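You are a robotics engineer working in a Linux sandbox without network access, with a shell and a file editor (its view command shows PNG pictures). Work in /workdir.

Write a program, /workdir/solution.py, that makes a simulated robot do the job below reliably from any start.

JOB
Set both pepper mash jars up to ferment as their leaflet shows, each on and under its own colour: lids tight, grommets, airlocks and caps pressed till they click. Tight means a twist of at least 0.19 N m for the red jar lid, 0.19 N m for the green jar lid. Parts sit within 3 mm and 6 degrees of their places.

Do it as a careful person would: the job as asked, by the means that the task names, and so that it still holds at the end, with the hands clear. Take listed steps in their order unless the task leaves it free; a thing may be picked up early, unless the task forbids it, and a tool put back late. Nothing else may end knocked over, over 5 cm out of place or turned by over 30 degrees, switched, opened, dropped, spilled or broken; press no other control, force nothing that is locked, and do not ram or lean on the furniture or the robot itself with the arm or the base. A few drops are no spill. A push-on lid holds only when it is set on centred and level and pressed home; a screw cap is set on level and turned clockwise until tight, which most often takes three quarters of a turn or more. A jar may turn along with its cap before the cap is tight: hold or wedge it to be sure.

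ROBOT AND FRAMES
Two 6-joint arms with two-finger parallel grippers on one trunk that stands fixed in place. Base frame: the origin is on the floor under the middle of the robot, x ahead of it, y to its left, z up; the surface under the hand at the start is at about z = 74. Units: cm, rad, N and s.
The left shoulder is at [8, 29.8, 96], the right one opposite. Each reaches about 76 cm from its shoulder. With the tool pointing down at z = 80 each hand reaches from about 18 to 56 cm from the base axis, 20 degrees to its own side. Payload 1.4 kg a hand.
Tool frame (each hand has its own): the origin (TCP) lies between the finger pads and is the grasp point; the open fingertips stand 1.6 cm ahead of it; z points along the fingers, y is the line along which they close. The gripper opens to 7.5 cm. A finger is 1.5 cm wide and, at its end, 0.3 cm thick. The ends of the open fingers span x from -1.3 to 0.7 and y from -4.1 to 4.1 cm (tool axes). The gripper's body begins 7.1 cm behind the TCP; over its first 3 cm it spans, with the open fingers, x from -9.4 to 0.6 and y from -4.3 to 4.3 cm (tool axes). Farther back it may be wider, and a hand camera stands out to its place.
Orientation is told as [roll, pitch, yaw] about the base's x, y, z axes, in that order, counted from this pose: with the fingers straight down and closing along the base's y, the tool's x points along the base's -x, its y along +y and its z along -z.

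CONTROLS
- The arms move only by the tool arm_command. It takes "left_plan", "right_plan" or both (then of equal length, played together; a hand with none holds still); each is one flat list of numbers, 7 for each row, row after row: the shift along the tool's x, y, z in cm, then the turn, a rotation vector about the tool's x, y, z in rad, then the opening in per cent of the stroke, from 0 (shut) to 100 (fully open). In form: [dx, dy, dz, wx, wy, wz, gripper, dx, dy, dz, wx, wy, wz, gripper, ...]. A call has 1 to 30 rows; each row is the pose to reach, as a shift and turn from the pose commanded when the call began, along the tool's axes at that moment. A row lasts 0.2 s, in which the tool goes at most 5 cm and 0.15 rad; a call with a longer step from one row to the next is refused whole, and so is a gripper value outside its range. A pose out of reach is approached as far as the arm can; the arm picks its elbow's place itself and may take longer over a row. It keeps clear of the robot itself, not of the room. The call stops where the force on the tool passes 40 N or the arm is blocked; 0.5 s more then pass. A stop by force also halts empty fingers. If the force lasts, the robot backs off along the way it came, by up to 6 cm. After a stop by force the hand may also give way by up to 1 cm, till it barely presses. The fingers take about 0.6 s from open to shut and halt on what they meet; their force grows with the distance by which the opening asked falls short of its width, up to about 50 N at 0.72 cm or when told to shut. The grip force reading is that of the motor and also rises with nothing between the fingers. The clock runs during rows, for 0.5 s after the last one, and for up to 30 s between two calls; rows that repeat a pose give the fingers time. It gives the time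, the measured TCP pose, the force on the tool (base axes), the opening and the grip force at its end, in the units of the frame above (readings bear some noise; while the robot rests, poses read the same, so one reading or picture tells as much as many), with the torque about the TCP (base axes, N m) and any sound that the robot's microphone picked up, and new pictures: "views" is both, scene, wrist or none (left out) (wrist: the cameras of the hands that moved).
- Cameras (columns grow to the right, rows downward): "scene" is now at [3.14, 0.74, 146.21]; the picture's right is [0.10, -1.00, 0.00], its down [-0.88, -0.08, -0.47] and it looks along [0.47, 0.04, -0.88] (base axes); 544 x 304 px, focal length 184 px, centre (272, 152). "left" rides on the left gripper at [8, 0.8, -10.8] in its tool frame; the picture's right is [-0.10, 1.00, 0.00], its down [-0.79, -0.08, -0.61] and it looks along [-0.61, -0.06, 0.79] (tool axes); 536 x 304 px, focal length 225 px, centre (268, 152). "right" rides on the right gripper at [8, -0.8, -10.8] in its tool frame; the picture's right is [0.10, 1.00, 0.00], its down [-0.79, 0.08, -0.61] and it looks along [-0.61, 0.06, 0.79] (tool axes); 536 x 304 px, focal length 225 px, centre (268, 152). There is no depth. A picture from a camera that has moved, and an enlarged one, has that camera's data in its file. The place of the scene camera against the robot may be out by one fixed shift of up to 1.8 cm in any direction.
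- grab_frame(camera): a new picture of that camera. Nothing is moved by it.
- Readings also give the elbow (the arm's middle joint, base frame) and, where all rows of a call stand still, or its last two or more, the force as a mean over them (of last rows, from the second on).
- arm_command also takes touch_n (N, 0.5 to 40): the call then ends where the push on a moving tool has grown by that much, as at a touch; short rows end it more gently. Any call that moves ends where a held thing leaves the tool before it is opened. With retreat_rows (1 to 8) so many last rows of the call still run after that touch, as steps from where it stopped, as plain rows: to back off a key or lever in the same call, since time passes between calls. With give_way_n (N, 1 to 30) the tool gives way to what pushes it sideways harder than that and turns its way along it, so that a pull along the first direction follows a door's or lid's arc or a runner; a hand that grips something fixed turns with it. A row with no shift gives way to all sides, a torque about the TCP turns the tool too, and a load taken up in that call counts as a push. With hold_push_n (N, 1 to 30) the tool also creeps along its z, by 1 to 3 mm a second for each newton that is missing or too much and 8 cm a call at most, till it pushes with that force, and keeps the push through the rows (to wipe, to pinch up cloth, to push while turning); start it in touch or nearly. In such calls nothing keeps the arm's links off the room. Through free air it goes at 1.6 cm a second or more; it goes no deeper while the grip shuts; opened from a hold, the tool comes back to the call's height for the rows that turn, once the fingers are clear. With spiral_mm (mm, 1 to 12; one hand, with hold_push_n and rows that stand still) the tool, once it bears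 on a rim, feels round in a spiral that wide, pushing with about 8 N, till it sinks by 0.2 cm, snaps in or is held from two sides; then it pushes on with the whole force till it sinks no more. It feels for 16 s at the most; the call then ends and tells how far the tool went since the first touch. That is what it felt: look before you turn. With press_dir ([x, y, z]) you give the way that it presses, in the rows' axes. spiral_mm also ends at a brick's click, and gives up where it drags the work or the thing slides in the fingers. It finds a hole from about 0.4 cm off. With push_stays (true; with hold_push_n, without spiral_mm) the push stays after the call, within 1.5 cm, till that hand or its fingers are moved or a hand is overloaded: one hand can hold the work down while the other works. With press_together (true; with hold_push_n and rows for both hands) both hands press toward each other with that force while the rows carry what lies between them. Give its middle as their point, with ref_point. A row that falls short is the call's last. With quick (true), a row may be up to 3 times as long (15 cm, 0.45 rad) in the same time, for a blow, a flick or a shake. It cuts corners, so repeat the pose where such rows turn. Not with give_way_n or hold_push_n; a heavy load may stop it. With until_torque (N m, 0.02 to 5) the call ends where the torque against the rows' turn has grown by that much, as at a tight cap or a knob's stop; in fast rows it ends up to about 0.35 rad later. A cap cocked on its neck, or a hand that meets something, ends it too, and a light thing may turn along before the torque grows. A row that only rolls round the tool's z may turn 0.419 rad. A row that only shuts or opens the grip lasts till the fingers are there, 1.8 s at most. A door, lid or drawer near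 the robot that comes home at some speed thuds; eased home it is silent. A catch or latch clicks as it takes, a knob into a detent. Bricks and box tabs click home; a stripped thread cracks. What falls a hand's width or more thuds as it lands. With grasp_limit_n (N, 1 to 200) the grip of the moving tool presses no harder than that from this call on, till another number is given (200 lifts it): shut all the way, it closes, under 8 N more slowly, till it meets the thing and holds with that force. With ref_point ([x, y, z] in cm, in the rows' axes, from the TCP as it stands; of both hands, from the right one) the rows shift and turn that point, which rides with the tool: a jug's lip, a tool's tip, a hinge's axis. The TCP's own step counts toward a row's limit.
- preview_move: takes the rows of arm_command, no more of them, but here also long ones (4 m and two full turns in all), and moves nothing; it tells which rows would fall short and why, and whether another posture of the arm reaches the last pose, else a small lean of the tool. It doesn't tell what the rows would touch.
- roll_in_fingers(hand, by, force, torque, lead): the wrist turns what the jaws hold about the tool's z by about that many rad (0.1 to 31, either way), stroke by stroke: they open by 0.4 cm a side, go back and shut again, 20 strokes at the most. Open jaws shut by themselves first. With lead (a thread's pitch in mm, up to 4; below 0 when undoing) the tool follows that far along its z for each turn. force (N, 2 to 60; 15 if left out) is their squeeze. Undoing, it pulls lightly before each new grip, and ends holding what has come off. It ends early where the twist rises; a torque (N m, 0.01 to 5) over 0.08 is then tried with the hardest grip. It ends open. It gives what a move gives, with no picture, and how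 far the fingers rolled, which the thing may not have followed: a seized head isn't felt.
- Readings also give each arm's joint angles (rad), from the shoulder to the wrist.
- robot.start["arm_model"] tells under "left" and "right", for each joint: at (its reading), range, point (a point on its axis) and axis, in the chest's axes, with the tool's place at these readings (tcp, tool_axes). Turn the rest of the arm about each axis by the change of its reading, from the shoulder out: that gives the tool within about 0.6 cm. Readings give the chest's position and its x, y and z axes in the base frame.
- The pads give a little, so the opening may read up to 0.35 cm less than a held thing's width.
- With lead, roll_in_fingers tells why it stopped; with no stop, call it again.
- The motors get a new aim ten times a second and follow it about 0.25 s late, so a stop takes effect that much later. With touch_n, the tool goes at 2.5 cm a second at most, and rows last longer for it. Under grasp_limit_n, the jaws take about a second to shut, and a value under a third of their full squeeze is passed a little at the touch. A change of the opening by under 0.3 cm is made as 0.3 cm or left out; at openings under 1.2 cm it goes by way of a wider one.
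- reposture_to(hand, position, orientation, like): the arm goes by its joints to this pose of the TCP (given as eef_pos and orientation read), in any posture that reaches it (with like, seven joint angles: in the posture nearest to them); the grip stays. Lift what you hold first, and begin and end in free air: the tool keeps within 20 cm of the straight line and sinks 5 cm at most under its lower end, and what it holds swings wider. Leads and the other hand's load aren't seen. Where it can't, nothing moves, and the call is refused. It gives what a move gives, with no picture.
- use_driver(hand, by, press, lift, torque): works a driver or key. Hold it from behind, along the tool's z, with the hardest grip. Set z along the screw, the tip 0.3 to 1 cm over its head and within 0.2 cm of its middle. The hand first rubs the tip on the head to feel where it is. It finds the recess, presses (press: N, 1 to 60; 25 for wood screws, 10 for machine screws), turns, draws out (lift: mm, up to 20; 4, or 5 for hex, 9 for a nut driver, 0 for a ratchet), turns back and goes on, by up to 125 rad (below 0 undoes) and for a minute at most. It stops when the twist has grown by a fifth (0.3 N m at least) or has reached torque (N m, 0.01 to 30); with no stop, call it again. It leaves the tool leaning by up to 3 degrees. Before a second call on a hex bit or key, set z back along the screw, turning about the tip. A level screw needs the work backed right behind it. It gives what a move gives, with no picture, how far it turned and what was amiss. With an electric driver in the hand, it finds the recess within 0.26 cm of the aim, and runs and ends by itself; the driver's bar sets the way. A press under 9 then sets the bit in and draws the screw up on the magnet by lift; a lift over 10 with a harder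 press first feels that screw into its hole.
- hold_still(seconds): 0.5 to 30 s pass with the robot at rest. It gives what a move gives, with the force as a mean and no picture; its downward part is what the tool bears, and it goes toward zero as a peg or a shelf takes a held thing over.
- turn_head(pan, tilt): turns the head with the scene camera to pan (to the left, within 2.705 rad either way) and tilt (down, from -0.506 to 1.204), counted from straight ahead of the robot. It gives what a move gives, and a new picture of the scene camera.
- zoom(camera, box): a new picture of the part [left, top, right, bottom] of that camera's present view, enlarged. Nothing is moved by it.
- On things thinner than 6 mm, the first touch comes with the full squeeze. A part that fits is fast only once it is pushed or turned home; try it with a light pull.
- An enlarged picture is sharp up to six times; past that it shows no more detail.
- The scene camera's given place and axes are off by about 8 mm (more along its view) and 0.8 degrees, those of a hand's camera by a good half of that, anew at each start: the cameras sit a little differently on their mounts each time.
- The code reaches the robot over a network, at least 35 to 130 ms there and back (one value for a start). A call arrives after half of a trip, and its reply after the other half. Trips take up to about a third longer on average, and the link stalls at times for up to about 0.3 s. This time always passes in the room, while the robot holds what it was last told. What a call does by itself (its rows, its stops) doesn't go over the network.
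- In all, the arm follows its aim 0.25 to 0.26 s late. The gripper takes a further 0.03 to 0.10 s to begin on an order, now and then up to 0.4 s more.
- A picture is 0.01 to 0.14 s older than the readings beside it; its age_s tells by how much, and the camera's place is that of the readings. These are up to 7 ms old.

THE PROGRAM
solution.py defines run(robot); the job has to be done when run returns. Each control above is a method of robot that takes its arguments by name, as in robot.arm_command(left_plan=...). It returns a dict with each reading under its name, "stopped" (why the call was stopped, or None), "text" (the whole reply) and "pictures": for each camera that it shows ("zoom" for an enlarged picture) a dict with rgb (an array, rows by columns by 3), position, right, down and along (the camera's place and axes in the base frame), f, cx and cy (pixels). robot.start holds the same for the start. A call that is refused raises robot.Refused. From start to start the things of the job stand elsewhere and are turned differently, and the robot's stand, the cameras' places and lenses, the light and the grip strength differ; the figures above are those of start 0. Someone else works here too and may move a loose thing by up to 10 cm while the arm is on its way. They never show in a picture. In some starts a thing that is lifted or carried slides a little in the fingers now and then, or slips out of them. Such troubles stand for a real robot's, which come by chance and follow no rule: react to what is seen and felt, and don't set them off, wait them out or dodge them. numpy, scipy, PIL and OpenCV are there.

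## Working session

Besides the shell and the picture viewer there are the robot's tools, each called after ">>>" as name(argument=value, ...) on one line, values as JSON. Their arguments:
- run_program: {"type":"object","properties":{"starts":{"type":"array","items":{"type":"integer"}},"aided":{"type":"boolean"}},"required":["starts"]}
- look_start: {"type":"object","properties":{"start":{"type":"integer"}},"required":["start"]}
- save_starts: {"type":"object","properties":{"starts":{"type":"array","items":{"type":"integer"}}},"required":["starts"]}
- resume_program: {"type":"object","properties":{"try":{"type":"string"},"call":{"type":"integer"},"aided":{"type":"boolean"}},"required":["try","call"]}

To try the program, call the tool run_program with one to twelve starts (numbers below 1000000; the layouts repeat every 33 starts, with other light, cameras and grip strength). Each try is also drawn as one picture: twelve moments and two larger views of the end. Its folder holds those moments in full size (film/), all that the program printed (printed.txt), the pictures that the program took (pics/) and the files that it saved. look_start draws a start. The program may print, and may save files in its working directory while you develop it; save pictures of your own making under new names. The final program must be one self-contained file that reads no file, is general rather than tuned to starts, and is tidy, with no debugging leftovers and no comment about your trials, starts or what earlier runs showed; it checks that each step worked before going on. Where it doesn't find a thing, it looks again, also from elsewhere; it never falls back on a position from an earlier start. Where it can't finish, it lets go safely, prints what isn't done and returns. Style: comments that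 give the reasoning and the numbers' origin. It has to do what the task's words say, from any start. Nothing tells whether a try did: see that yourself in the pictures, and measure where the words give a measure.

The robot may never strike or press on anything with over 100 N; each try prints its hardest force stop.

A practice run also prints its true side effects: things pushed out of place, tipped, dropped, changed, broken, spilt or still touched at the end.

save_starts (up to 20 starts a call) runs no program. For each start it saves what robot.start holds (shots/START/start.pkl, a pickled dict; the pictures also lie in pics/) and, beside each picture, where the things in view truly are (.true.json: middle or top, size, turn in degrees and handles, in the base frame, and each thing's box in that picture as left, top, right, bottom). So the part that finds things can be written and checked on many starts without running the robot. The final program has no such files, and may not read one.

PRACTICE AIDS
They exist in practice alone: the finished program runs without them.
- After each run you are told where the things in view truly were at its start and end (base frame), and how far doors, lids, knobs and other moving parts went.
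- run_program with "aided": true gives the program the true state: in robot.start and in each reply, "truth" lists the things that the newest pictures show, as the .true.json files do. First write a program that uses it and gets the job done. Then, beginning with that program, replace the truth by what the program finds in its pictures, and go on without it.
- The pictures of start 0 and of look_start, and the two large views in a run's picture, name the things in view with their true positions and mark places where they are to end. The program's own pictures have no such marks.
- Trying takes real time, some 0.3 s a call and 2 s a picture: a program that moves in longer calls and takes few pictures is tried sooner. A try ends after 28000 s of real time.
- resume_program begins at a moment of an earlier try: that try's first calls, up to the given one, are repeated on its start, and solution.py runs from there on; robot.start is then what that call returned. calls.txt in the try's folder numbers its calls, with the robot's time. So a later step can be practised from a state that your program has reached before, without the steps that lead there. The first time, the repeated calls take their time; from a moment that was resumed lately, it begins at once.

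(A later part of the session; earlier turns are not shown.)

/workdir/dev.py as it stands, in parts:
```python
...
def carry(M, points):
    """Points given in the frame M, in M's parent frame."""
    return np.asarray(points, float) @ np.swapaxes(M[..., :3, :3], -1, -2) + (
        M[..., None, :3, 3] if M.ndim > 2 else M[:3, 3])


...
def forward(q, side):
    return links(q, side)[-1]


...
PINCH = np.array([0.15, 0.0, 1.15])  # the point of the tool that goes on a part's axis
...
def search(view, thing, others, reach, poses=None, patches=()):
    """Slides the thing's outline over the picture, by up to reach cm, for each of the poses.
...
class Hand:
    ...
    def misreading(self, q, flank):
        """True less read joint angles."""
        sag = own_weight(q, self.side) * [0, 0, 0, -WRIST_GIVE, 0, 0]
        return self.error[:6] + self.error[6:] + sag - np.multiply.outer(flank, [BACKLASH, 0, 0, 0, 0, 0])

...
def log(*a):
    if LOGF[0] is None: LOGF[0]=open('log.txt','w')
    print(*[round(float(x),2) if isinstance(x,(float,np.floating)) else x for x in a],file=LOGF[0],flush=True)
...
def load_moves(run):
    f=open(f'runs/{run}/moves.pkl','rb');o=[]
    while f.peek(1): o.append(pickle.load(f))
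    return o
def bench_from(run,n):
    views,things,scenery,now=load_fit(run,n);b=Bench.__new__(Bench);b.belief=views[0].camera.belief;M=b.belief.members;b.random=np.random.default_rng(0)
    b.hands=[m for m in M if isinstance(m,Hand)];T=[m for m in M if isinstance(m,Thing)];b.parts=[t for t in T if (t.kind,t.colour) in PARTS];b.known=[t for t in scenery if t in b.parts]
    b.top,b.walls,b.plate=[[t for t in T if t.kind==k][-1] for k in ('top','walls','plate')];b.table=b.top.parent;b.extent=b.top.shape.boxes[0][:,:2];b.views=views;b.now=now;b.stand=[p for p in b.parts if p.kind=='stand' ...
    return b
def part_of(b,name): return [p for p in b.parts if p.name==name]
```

```bash
cd /workdir && cat > tmp/wt3.py <<'EOF'
import sys,glob,re,gzip,pickle
from dev import *
run,c=sys.argv[1:3];on=False;M=load_moves(run);k=0
for l in open(f'runs/{run}/log.txt'):
    if l.startswith('=='): on=l.startswith(f'== {c} lid')
    m=re.search(r'#(\d+) met',l)
    if on and m:
        n=int(m[1]);mv=[x for x in M if x['n']==n and x['held']=='lid' and 'screw' in x['who']]
        if not mv: continue
        k+=1
        if k>int(sys.argv[3]): break
        b=bench_from(run,n);h=[h for h in b.hands if h.side==mv[0]['side']][0];jar=part_of(b,c+' jar')[0]
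        P=[forward(q+h.misreading(q,0),h.side) for q in [mv[0]['r0']]+[x['read'] for x in mv]]
        p=np.array([carry(x,PINCH) for x in P]);u=np.array([x[:3,:3]@P[0][2,:3] for x in P])
        print(n,'start',(p[0]-jar.middle)[:2],'dx',' '.join('%d'%x for x in 100*(p[1:,0]-p[0,0])),'| dy',' '.join('%d'%x for x in 100*(p[1:,1]-p[0,1])))
        print('      tilt x',' '.join('%.1f'%x for x in 57*u[1:,0]),'| y',' '.join('%.1f'%x for x in 57*u[1:,1]))
EOF
./py tmp/wt3.py 027_start44 green 6; ./py tmp/wt3.py 027_start35 red 4;  ./py tmp/wt3.py 027_start14 red 4
```

```text
74 start [0.25 0.05] dx -9 -10 -7 | dy 3 0 0
      tilt x -0.1 0.2 0.3 | y 0.1 -0.1 -0.0
75 start [ 0.07 -0.11] dx 0 -4 -4 | dy 22 17 17
      tilt x 0.1 0.1 0.0 | y -0.1 -0.2 -0.0
76 start [ 0.05 -0.21] dx 8 3 4 | dy 34 28 34
      tilt x 0.7 0.4 0.3 | y -0.1 -0.0 -0.1
77 start [ 0.23 -0.19] dx 0 0 -1 | dy 25 20 18
      tilt x 0.3 0.4 0.4 | y -0.0 -0.2 -0.1
78 start [ 0.07 -0.18] dx -6 -3 -2 | dy 31 30 27
      tilt x -0.0 0.2 0.2 | y 0.0 0.0 0.1
79 start [ 0.1  -0.21] dx 3 4 0 | dy 26 27 22
      tilt x 0.5 0.2 0.2 | y -0.1 0.0 0.0
66 start [-0.18 -0.15] dx -5 -5 -4 0 -1 -3 -4 -4 -3 0 0 2 4 4 | dy 15 28 28 30 31 28 37 37 34 37 32 38 41 35
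      tilt x -0.0 -0.2 -0.0 -0.1 -0.0 -0.1 0.2 0.2 0.1 0.5 0.3 0.5 0.5 0.5 | y 0.1 0.4 0.4 0.4 0.7 0.5 0.7 0.8 0.8 0.6 0.6 0.5 0.7 0.4
67 start [-0.27 -0.13] dx -1 -4 0 -3 -6 -1 0 0 0 2 5 3 8 6 | dy 25 25 30 30 30 39 39 39 35 25 48 35 46 32
      tilt x 0.3 -0.0 0.3 0.1 -0.0 0.2 0.3 0.4 0.3 0.5 0.6 0.5 0.4 0.3 | y 0.2 0.2 0.0 0.1 0.2 0.3 0.4 0.3 0.5 0.4 0.4 0.4 0.3 0.3
68 start [-0.3  -0.31] dx -3 -8 -11 -10 -12 -12 -12 -11 -9 -4 -5 3 8 8 | dy 20 33 34 39 42 49 56 59 67 79 63 78 73 82
      tilt x 0.5 0.3 0.1 0.3 0.4 0.5 0.3 0.7 0.6 0.8 0.6 0.6 0.6 0.3 | y 0.0 0.1 0.1 0.2 0.2 0.1 0.4 0.3 0.2 0.2 0.2 0.2 0.1 0.1
69 start [-0.27 -0.29] dx -3 -10 -14 -16 -18 -16 -15 -14 -13 -11 -7 0 2 5 | dy 21 26 37 33 36 43 51 55 59 61 65 76 77 71
      tilt x 0.6 0.3 0.4 0.4 0.5 0.4 0.4 0.7 0.9 0.5 0.5 0.6 0.4 0.3 | y 0.1 0.1 0.3 0.2 0.2 0.3 0.3 0.2 0.1 0.2 0.1 0.2 0.2 0.2
69 start [-0.04  0.09] dx -10 -14 -14 -11 -13 -13 -13 -11 -9 -5 -3 2 6 4 | dy -5 0 -1 3 -2 5 4 5 10 11 11 14 15 9
      tilt x -0.2 -0.3 -0.2 -0.0 -0.1 -0.0 0.2 0.5 0.3 0.3 0.2 0.4 0.3 0.2 | y 0.3 0.3 0.3 0.6 0.4 0.6 0.6 0.6 0.6 0.7 0.5 0.6 0.6 0.4
70 start [-0.12  0.04] dx -6 -3 -6 -4 -3 -4 -6 -5 -3 -5 0 0 3 4 | dy 14 17 16 18 17 18 20 22 21 19 24 20 15 21
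      tilt x 0.2 0.2 0.0 0.1 0.3 0.3 0.4 0.3 0.6 0.3 0.5 0.5 0.4 0.4 | y 0.3 0.3 0.4 0.5 0.5 0.7 0.7 0.8 0.8 0.9 0.9 0.8 0.8 0.7
71 start [-0.15 -0.11] dx -4 -5 -5 -8 -6 -5 -7 -9 -3 -2 2 6 7 8 | dy 11 15 14 18 20 26 25 28 32 32 36 38 37 37
      tilt x 0.3 0.0 0.2 0.2 0.2 -0.0 0.3 0.1 0.2 0.2 0.2 0.3 0.3 0.3 | y 0.2 0.0 0.1 0.0 0.3 0.3 0.4 0.5 0.3 0.5 0.4 0.2 0.3 0.1
72 start [ 0.   -0.11] dx -4 -9 -8 -8 -10 -10 -12 -9 -5 -8 -6 -6 -7 -2 | dy 12 13 16 18 19 18 19 23 20 19 20 23 27 23
      tilt x 0.3 0.2 -0.1 -0.0 -0.1 0.1 0.3 0.4 0.4 0.4 0.4 0.5 0.5 0.4 | y 0.3 0.2 0.2 0.3 0.3 0.4 0.5 0.4 0.4 0.5 0.4 0.5 0.5 0.5
```

```bash
cd /workdir && wc src/*.py && cat src/a_head.py src/d_belief.py src/e_vision.py
```

```text
    13    101    585 src/a_head.py
   142    861   5774 src/b_kin.py
   117    894   6308 src/c_shapes.py
   131    573   5264 src/d_belief.py
   309   2231  16764 src/e_vision.py
   160   1140   8679 src/f_survey.py
   244   1662  13387 src/g_hand.py
   270   1778  15522 src/h_bench.py
   164   1205   8980 src/i_grips.py
   185   1154   8992 src/j_job.py
   285   1682  14089 src/k_fit.py
    63    228   2334 src/l_run.py
  2083  13509 106678 total
"""Sets both pepper mash jars up to ferment, in the order of their leaflet.

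The scene camera finds the parts. From then on one Kalman filter keeps the poses of all
parts, the cameras' mounts and the errors of the arms' joints, and every picture of a hand
camera corrects it by the edges of the parts' known shapes. Each part is picked up with a
lean of the hand that also reaches its place, or else is first put down nearer.
"""
from contextlib import contextmanager

import cv2
import numpy as np
from scipy.spatial.distance import cdist
from scipy.spatial.transform import Rotation


# ---------------------------------------------------------------------------
# What is known of the poses, and how well
# ---------------------------------------------------------------------------

def spread(across_cm, up_cm, tilt_deg, yaw_deg):
    """How far a pose may be off: one standard deviation for each part of a nudge."""
    return np.r_[across_cm, across_cm, up_cm, np.radians([tilt_deg, tilt_deg, yaw_deg])]


def nudged(pose, step, pivot):
    """The pose shifted by step[:3] and turned by step[3:] about the pivot."""
    R = rotmat(step[3:])
    return frame(R, pivot + step[:3] - R @ pivot) @ pose


def offset_from(pose, prior, pivot):
    """The step of nudged() that leads from the prior to the pose; pivot is in their own frame."""
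    return np.r_[carry(pose, pivot) - carry(prior, pivot), rotvec(pose[:3, :3] @ prior[:3, :3].T)]


def about(point):
    """Turns a nudge about the base's origin into the same nudge about the point."""
    matrix = np.eye(6)
    matrix[:3, 3:] = np.cross(point, np.eye(3))
    return matrix


class Belief:
    """An iterated Kalman filter. Its members hold their own values; it holds their covariance."""

    def __init__(self):
        self.covariance = np.zeros((0, 0))
        self.members = []

    def enrol(self, member, sigma):
        size = len(self.covariance)
        member.block = slice(size, size + len(sigma))
        self.covariance = np.pad(self.covariance, (0, len(sigma)))
        self.members.append(member)
        self.loosen(member, sigma)

    def loosen(self, member, sigma, keep=1.0):
        """Adds doubt; keep is the share of the old error that lasts."""
        keep = np.broadcast_to(keep, len(sigma))
        self.covariance[member.block] *= keep[:, None]
        self.covariance[:, member.block] *= keep
        self.covariance[member.block, member.block] += np.diag(np.square(sigma))

    def state(self):
        return self.covariance.copy(), [dict(vars(member)) for member in self.members]

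    def restore(self, state):
        self.covariance = state[0].copy()
        for member, values in zip(self.members, state[1]):
            vars(member).update(values)

    def absorb(self, rounds):
        """Takes in one measurement, which a generator makes anew after each step.

        A round gives the slopes of its residuals by the state, the residuals, their weights,
        and the size from which a residual is taken for a mistake.
        """
        size = len(self.covariance)
        moved, gain = np.zeros(size), np.eye(size)
        for slopes, found, weight, tolerance in rounds:
            step = np.zeros(size)
            for ease in (3.0, 1.5, 1.0, 1.0):
                miss = (found - slopes @ step) / (ease * tolerance)
                weighted = slopes * (weight / (1 + miss ** 2) ** 2)[:, None]
                gain = np.eye(size) + self.covariance @ (weighted.T @ slopes)
                step = np.linalg.solve(gain, self.covariance @ (weighted.T @ found) - moved)
            moved += step
            for member in self.members:
                member.nudge(step[member.block])
        narrowed = np.linalg.solve(gain, self.covariance)
        self.covariance = (narrowed + narrowed.T) / 2


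class Node:
    """A pose that rides on a parent: the table, another thing or a hand."""

    def __init__(self, belief, parent, pose, sigma, pivot=(0.0, 0.0, 0.0)):
        self.belief, self.parent, self.pivot = belief, parent, np.asarray(pivot, float)
        self.pose = pose
        belief.enrol(self, sigma)

    @property
    def pose(self):
        return self.parent.pose @ self.local if self.parent else self.local

    @pose.setter
    def pose(self, pose):
        self.local = inverse(self.parent.pose) @ pose if self.parent else pose

    def put(self, parent, pose, sigma):
        """Starts afresh on another parent; sigma is along the parent's axes."""
        self.parent = parent
        self.pose = pose
        self.belief.loosen(self, sigma, keep=0.0)

    def nudge(self, step):
        if step.any():
            self.local = nudged(self.local, step, carry(self.local, self.pivot))

    def slopes(self):
        """The nudge about the base's origin that a step of the filter's state gives it."""
        slopes = self.parent.slopes() if self.parent else np.zeros((6, len(self.belief.covariance)))
        axes = self.parent.pose[:3, :3] if self.parent else np.eye(3)
        slopes[:, self.block] = about(-carry(self.pose, self.pivot)) @ np.kron(np.eye(2), axes)
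        return slopes

    def doubt(self, other):
        """The standard deviation of its place against the other's, at its worst, in cm."""
        slopes = (about(carry(self.pose, self.pivot)) @ (self.slopes() - other.slopes()))[:3]
        return np.sqrt(max(np.linalg.eigvalsh(slopes @ self.belief.covariance @ slopes.T)[-1], 0.0))


class Thing(Node):
    def __init__(self, parent, kind, colour, pose, sigma):
        self.kind, self.colour, self.shape = kind, colour, SHAPES[kind]
        super().__init__(parent.belief, parent, pose, sigma, self.shape.middle)

    @property
    def name(self):
        return f"{self.colour} {self.kind}" if self.colour else self.kind

    @property
    def middle(self):
        return carry(self.pose, self.pivot)


# ---------------------------------------------------------------------------
# Fitting known shapes to pictures by their edges
# ---------------------------------------------------------------------------

PINCH = np.array([0.15, 0.0, 1.15])  # the point of the tool that goes on a part's axis
SLIDE = np.r_[0.15, 0.04, 0.15, np.radians([1.5, 5, 1.5])]  # doubt of a carried part, along the tool's axes


def camera_pose(picture):
    axes = np.c_[picture["right"], picture["down"], picture["along"]]
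    return frame(Rotation.from_matrix(axes).as_matrix(), picture["position"])


class View:
    """A picture and its camera, whose pose is the filter's and not the one that is told."""

    def __init__(self, picture, camera, covers=()):
        self.rgb, self.camera, self.f = picture["rgb"], camera, float(picture["f"])
        self.centre = np.array([picture["cx"], picture["cy"]]) - 0.5  # of pixel middles
        self.height, self.width = self.rgb.shape[:2]
        self.smooth = cv2.GaussianBlur(self.rgb.astype(np.float32), (0, 0), 0.8)
        self.covered = np.zeros((self.height, self.width), np.uint8)  # by the robot itself
        for corners in covers:
            pixels = np.clip(self.project(corners), -20000, 20000).astype(np.int32)
            cv2.fillConvexPoly(self.covered, cv2.convexHull(pixels), 1)

    @property
    def eye(self):
        return self.camera.pose[:3, 3]

    def project(self, points):
        local = carry(inverse(self.camera.pose), points)
        return self.centre + self.f * local[..., :2] / np.maximum(local[..., 2:], 0.5)

    def depth(self, points):
        pose = self.camera.pose
        return (np.asarray(points) - pose[:3, 3]) @ pose[:3, 2]

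    def scale(self, thing):
        """Pixels to a cm at the thing."""
        return self.f / max(self.depth(thing.middle), 3.0)

    def inside(self, pixels, border=2):
        return ((pixels > border) & (pixels < (self.width - 1 - border, self.height - 1 - border))).all(-1)

    def sample(self, pixels, image=None):
        pixels = np.asarray(pixels, np.float32)
        return cv2.remap(self.smooth if image is None else image, pixels[..., 0], pixels[..., 1],
                         cv2.INTER_LINEAR, borderMode=cv2.BORDER_REPLICATE)

    def on_plane(self, pixels, height):
        """Where the rays of the pixels meet a level plane."""
        pixels = np.asarray(pixels, float)
        rays = np.concatenate([(pixels - self.centre) / self.f, np.ones(pixels.shape[:-1] + (1,))], -1)
        rays = rays @ self.camera.pose[:3, :3].T
        return self.eye + rays * (height - self.eye[2]) / np.minimum(rays[..., 2:], -1e-3)


def outline(shape, eye, step):
    """Points on the shape's edges about step apart, and their tangents; all in its own frame."""
    points, tangents = [], []
    lines = list(shape.lines)
    for radius, z in shape.rings:
        count = int(np.clip(2 * np.pi * radius / step, 10, 90))
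        a = np.arange(count) * 2 * np.pi / count
        points.append(np.c_[radius * np.cos(a), radius * np.sin(a), np.full(count, z)])
        tangents.append(np.c_[-np.sin(a), np.cos(a), np.zeros(count)])
    for (r0, z0), (r1, z1), (x, y) in shape.cones:
        away, radius = np.hypot(eye[0] - x, eye[1] - y), r0 + (r1 - r0) * (eye[2] - z0) / (z1 - z0)
        if away > 1.2 * abs(radius):
            for a in np.arctan2(eye[1] - y, eye[0] - x) + np.array([-1, 1]) * np.arccos(radius / away):
                lines.append(np.array([(x + r * np.cos(a), y + r * np.sin(a), z) for r, z in ((r0, z0), (r1, z1))]))
    for a, b in lines:
        count = int(np.clip(np.linalg.norm(b - a) / step, 1, 40))
        points.append(a + (b - a) * ((np.arange(count) + 0.5) / count)[:, None])
        tangents.append(np.tile(unit(b - a), (count, 1)))
    return np.concatenate(points), np.concatenate(tangents)


def hidden(points, eye, thing):
    """Which of the points the thing hides from the eye."""
    skin = 0.03  # solids are shrunk by this, so that they don't hide their own edges
    back = inverse(thing.pose)
    p = carry(back, points)
    d = carry(back, eye) - p
    d = np.where(np.abs(d) < 1e-9, 1e-9, d)
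    result = np.zeros(len(p), bool)
    drums, boxes = thing.shape.opaque
    for low, high in boxes:
        a, b = (low + skin - p) / d, (high - skin - p) / d
        result |= np.maximum(np.minimum(a, b).max(1), 0) < np.minimum(np.maximum(a, b).min(1), 1)
    flat = d[:, 0] ** 2 + d[:, 1] ** 2
    nearest = -(p[:, 0] * d[:, 0] + p[:, 1] * d[:, 1]) / flat
    miss = p[:, 0] ** 2 + p[:, 1] ** 2 - nearest ** 2 * flat
    for radius, z0, z1 in drums:
        half = np.sqrt(np.maximum((radius - skin) ** 2 - miss, 0) / flat)
        a, b = (z0 + skin - p[:, 2]) / d[:, 2], (z1 - skin - p[:, 2]) / d[:, 2]
        result |= (np.maximum(np.maximum(np.minimum(a, b), nearest - half), 0)
                   < np.minimum(np.minimum(np.maximum(a, b), nearest + half), 1))
    return result


def visible_edges(view, thing, others, step, border=2):
    """Points on the edges of the thing that the view shows (own frame), and their tangents."""
    eye, pose, middle = view.eye, thing.pose, thing.middle
    depth = view.depth(middle)
    reach = view.f * thing.shape.size / max(depth - thing.shape.size, 1.0)
    if depth < 3 or not view.inside(view.project(middle), border - reach):
        return np.zeros((0, 3)), np.zeros((0, 3))
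    local, tangents = outline(thing.shape, carry(inverse(pose), eye), step)
    points = carry(pose, local)
    pixels = view.project(points)
    keep = view.inside(pixels, border) & (view.depth(points) > 2) & ~hidden(points, eye, thing)
    if "finger" not in thing.kind:
        keep &= view.sample(pixels[None], view.covered)[0] == 0
    sight = unit(middle - eye)
    for other in others:
        offset = other.middle - eye
        near = np.linalg.norm(offset - (offset @ sight) * sight) < other.shape.size + thing.shape.size
        if other is not thing and near:
            keep &= ~hidden(points, eye, other)
    return local[keep], tangents[keep]


def across(view, pose, local, tangents):
    """Edge points in the base frame, their pixels, and the edges' unit normals in the picture."""
    points = carry(pose, local)
    pixels = view.project(points)
    along = unit(view.project(carry(pose, local + 0.01 * tangents)) - pixels)
    return points, pixels, np.c_[-along[:, 1], along[:, 0]]


def contrast(step, level):
    """Strength of a colour step. A change of hue counts more than one of brightness,
    which shadows make as well; dividing by the level evens out the light."""
    bright = (step * unit(level + 4.0)).sum(-1)
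    hue = np.maximum((step ** 2).sum(-1) - bright ** 2, 0)
    return np.sqrt(bright ** 2 + 6.0 * hue) / (np.linalg.norm(level, axis=-1) + 25.0)


def find_edges(view, pixels, normals, window):
    """For each point the offset of the best edge within about window pixels, and a weight."""
    stride = max(0.5, window / 8)
    reach = int(np.ceil(1.5 * window / stride))
    offsets = np.arange(-reach - 1, reach + 2) * stride
    line = pixels[:, None] + offsets[:, None] * normals[:, None]
    sideways = 1.5 * max(stride, 1.0) * np.c_[normals[:, 1], -normals[:, 0]][:, None]
    colours = sum(view.sample(line + s * sideways) for s in (-1, 0, 1)) / 3
    strength = contrast((colours[:, 2:] - colours[:, :-2]) / min(stride, 1.0),
                        (colours[:, 2:] + colours[:, :-2]) / 2)
    offsets, before, here, after = offsets[2:-2], strength[:, :-2], strength[:, 1:-1], strength[:, 2:]
    peaks = np.where((here >= before) & (here > after), here, 0)
    best = np.argmax(np.sqrt(peaks) * np.exp(-0.5 * (offsets / window) ** 2), 1)
    rows = np.arange(len(best))
    a, b, c, peak = before[rows, best], here[rows, best], after[rows, best], peaks[rows, best]
    found = offsets[best] + stride * np.clip(0.5 * (a - c) / np.minimum(a - 2 * b + c, -1e-9), -1, 1)
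    return found, peak ** 2 / (peak ** 2 + 0.06 ** 2)  # grain alone gives about 0.02


def edge_field(view, grid, shrink):
    """For a grid of pixels, shrink apart: (cos 2a, sin 2a) of each edge normal a, 0 off edges."""
    taps = [(0, 0)] if shrink < 1.3 else 0.4 * shrink * np.array([(-1, -1), (-1, 1), (1, -1), (1, 1)])
    image = sum(view.sample(grid + tap) for tap in taps) / len(taps)
    dx, dy = (cv2.Sobel(image, cv2.CV_32F, *order, scale=0.25) for order in ((1, 0), (0, 1)))
    xx, yy, diagonal = (contrast(step, image) ** 2 for step in (dx, dy, dx + dy))
    field = np.dstack([xx - yy, diagonal - xx - yy]) / (xx + yy + 0.06 ** 2)[..., None]
    return cv2.GaussianBlur((field * view.inside(grid, 0)[..., None]).astype(np.float32), (0, 0), 0.8)


def search(view, thing, others, reach, poses=None, patches=()):
    """Slides the thing's outline over the picture, by up to reach cm, for each of the poses.

    Gives the best share of matching edges, its pose and its shift in pixels. A patch is a map
    of how well the pixels suit one of the thing's colours, the points that have this colour,
    and the share of the score that is left if they don't show it.
    """
    start, per_cm = thing.local, view.scale(thing)
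    best = (0.0, thing.pose, np.zeros(2))
    shrink = max(1.0, per_cm * thing.shape.size / 70, per_cm / 11)
    slide = int(np.ceil(reach * per_cm / shrink))
    templates = []
    for pose in [thing.pose] if poses is None else poses:
        thing.pose = pose
        local, tangents = visible_edges(view, thing, others, 2.5 * shrink / per_cm)
        if len(local) >= 10:
            templates.append((pose,) + across(view, pose, local, tangents)[1:])
    thing.local = start
    if not templates:
        return best
    everywhere = np.concatenate([pixels for _, pixels, _ in templates])
    middle = (everywhere.min(0) + everywhere.max(0)) / 2
    half = int(np.abs(everywhere - middle).max() / shrink) + 1
    grid = middle + shrink * np.stack(np.meshgrid(*[np.arange(-half - slide, half + slide + 1)] * 2), -1)
    field = edge_field(view, grid, shrink)
    patches = [(view.sample(grid, likeness), points, rest) for likeness, points, rest in patches]
    far = np.hypot(*np.meshgrid(*[np.arange(-slide, slide + 1)] * 2)) / slide
    for pose, pixels, normals in templates:
        columns, rows = np.rint((pixels - middle) / shrink).astype(int).T + half
        stamp = np.zeros((2 * half + 1, 2 * half + 1, 2), np.float32)
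        doubled = np.c_[normals[:, 0] ** 2 - normals[:, 1] ** 2, 2 * normals[:, 0] * normals[:, 1]]
        np.add.at(stamp, (rows, columns), doubled / len(pixels))
        score = cv2.matchTemplate(field, stamp, cv2.TM_CCORR) - 0.05 * far ** 2
        for likeness, points, rest in patches:
            spots = np.clip(np.rint((view.project(carry(pose, points)) - middle) / shrink).astype(int) + half, 0, 2 * half)
            fill = sum(likeness[y:y + len(score), x:x + len(score)] for x, y in spots) / len(spots)
            score *= np.minimum(rest + fill / 0.35, 1)
        row, column = np.unravel_index(np.argmax(score), score.shape)
        if score[row, column] > best[0]:
            best = (float(score[row, column]), pose, shrink * (np.array([column, row]) - slide))
    return best


def edge_slopes(view, thing, points, normals):
    """How many pixels edge points move along their normals for a step of the filter's state."""
    pose = view.camera.pose
    local = carry(inverse(pose), points)
    depth = local[:, 2:]
    pull = view.f / depth * np.c_[normals, -(normals * local[:, :2]).sum(1, keepdims=True) / depth] @ pose[:3, :3].T
    return np.c_[pull, np.cross(points, pull)] @ (thing.slopes() - view.camera.slopes())


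def best_views(views, thing, scenery):
    """Of each camera the picture that shows the thing best, with the edges that it shows."""
    for camera in dict.fromkeys(view.camera for view in views):
        own = [view for view in views if view.camera is camera]
        view = max(own, key=lambda view: len(visible_edges(view, thing, scenery, 0.3)[0]) * view.f ** 0.4)
        local, tangents = visible_edges(view, thing, scenery, max(0.12, 4.0 / view.scale(thing)))
        if len(local) >= 10 and view.scale(thing) * thing.shape.size > 6:
            yield view, local, tangents


MATCH = 0.25  # share of matching edges from which a search counts as a find; bare table gives 0.1


def fit(views, things, scenery, focus=None):
    """Corrects the belief by pictures of one moment. Things out of focus have little say.

    Gives for each thing in view and each camera the share of its edges that were met, 0 if it isn't there.
    """
    met, sights = {}, []
    for thing in things:
        for view, local, tangents in best_views(views, thing, scenery):
            if "finger" not in thing.kind or thing.parent is view.camera.parent:
                met.setdefault(thing, {})[view.camera] = 0.0
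                reach = np.clip(0.3 + 3.5 * thing.doubt(view.camera), 0.5, 4.0)
                score, _, slide = search(view, thing, scenery, reach)
                if score > MATCH:
                    sights.append((thing, view, local, tangents, across(view, thing.pose, local, tangents)[1] + slide, reach))

    def rounds():
        # First the finds of the search are brought to agree, then each edge is looked for,
        # ever more narrowly. Neighbouring points err alike, so a thing counts as 20 at most.
        for rough, width in [(True, 1.0), (True, 0.4), (True, 0.15)] + [(False, w) for w in (0.25, 0.15, 0.1, 0.06, 0.05)]:
            parts = []
            for thing, view, local, tangents, searched, reach in sights:
                per_cm = view.scale(thing)
                points, pixels, normals = across(view, thing.pose, local, tangents)
                if rough:
                    window = 2 * max(width * reach, 0.3) * per_cm
                    found, weight, noise = ((searched - pixels) * normals).sum(1), np.ones(len(local)), 0.3 * per_cm
                else:
                    window = max(width * per_cm, 1.2)
                    found, weight = find_edges(view, pixels, normals, window)
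                    noise = np.hypot(max(0.45, 0.35 * window), thing.shape.blur * per_cm)
                    met[thing][view.camera] = np.mean(weight * (np.abs(found) < max(1.0, 0.05 * per_cm)))
                say = min(1.0, 20 / len(local)) * (1.0 if focus is None or thing in focus else 0.15)
                parts.append((edge_slopes(view, thing, points, normals), found,
                              say * weight / noise ** 2, np.full(len(local), 0.6 * window)))
            yield [np.concatenate(column) for column in zip(*parts)]

    if sights:
        views[0].camera.belief.absorb(rounds())
    return {thing: np.array(list(shares.values())) for thing, shares in met.items()}


def slide_scores(view, part, slides):
    """How well the picture suits a held part after each of the slides between the pads."""
    eye, start, scores = view.eye, part.local, np.zeros(len(slides))
    shrink = max(1.0, view.scale(part) / 8)
    grid = shrink * np.stack(np.meshgrid(np.arange(view.width / shrink), np.arange(view.height / shrink)), -1)
    shown = view.inside(grid) & (view.sample(grid, view.covered) == 0)
    field = np.dstack([edge_field(view, grid, shrink) * shown[..., None], shown]).astype(np.float32)
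    for angle in np.unique(slides[:, 4]):
        part.local, rows = nudged(start, np.r_[0, 0, 0, 0, angle, 0], PINCH), slides[:, 4] == angle
        local, tangents = outline(part.shape, carry(inverse(part.pose), eye), 0.25)
        keep = ~hidden(carry(part.pose, local), eye, part)
        points, _, normals = across(view, part.pose, local[keep], tangents[keep])
        pixels = view.project(points + (slides[rows, :3] @ part.parent.pose[:3, :3].T)[:, None])
        cosine, sine, there = np.moveaxis(view.sample(pixels / shrink, field), -1, 0)
        match = cosine * (normals[:, 0] ** 2 - normals[:, 1] ** 2) + sine * 2 * normals[:, 0] * normals[:, 1]
        scores[rows] = match.sum(1) / (there.sum(1) + 0.15 * len(points))
    part.local = start
    return scores


def follow_slide(views, part):
    """A held part may slide and swing farther than fit() searches, so all such poses are tried.

    Tells whether one is taken. By chance a wrong one scores up to twice as high as the right one.
    """
    steps, angles = np.arange(-2.55, 2.6, 0.15), np.radians(np.arange(-48, 49, 6))
    slides = np.stack(np.meshgrid(steps, [0], steps, [0], angles, [0]), -1).reshape(-1, 6)
    scores = sum(slide_scores(view, part, slides) for view in views)
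    if scores.max() < 2 * scores[np.linalg.norm(slides * [1, 1, 1, 3, 3, 3], axis=1) < 0.5].max() + 0.15:
        return False
    part.put(part.parent, part.parent.pose @ nudged(part.local, slides[np.argmax(scores)], PINCH), 1.5 * SLIDE)
    return True
```

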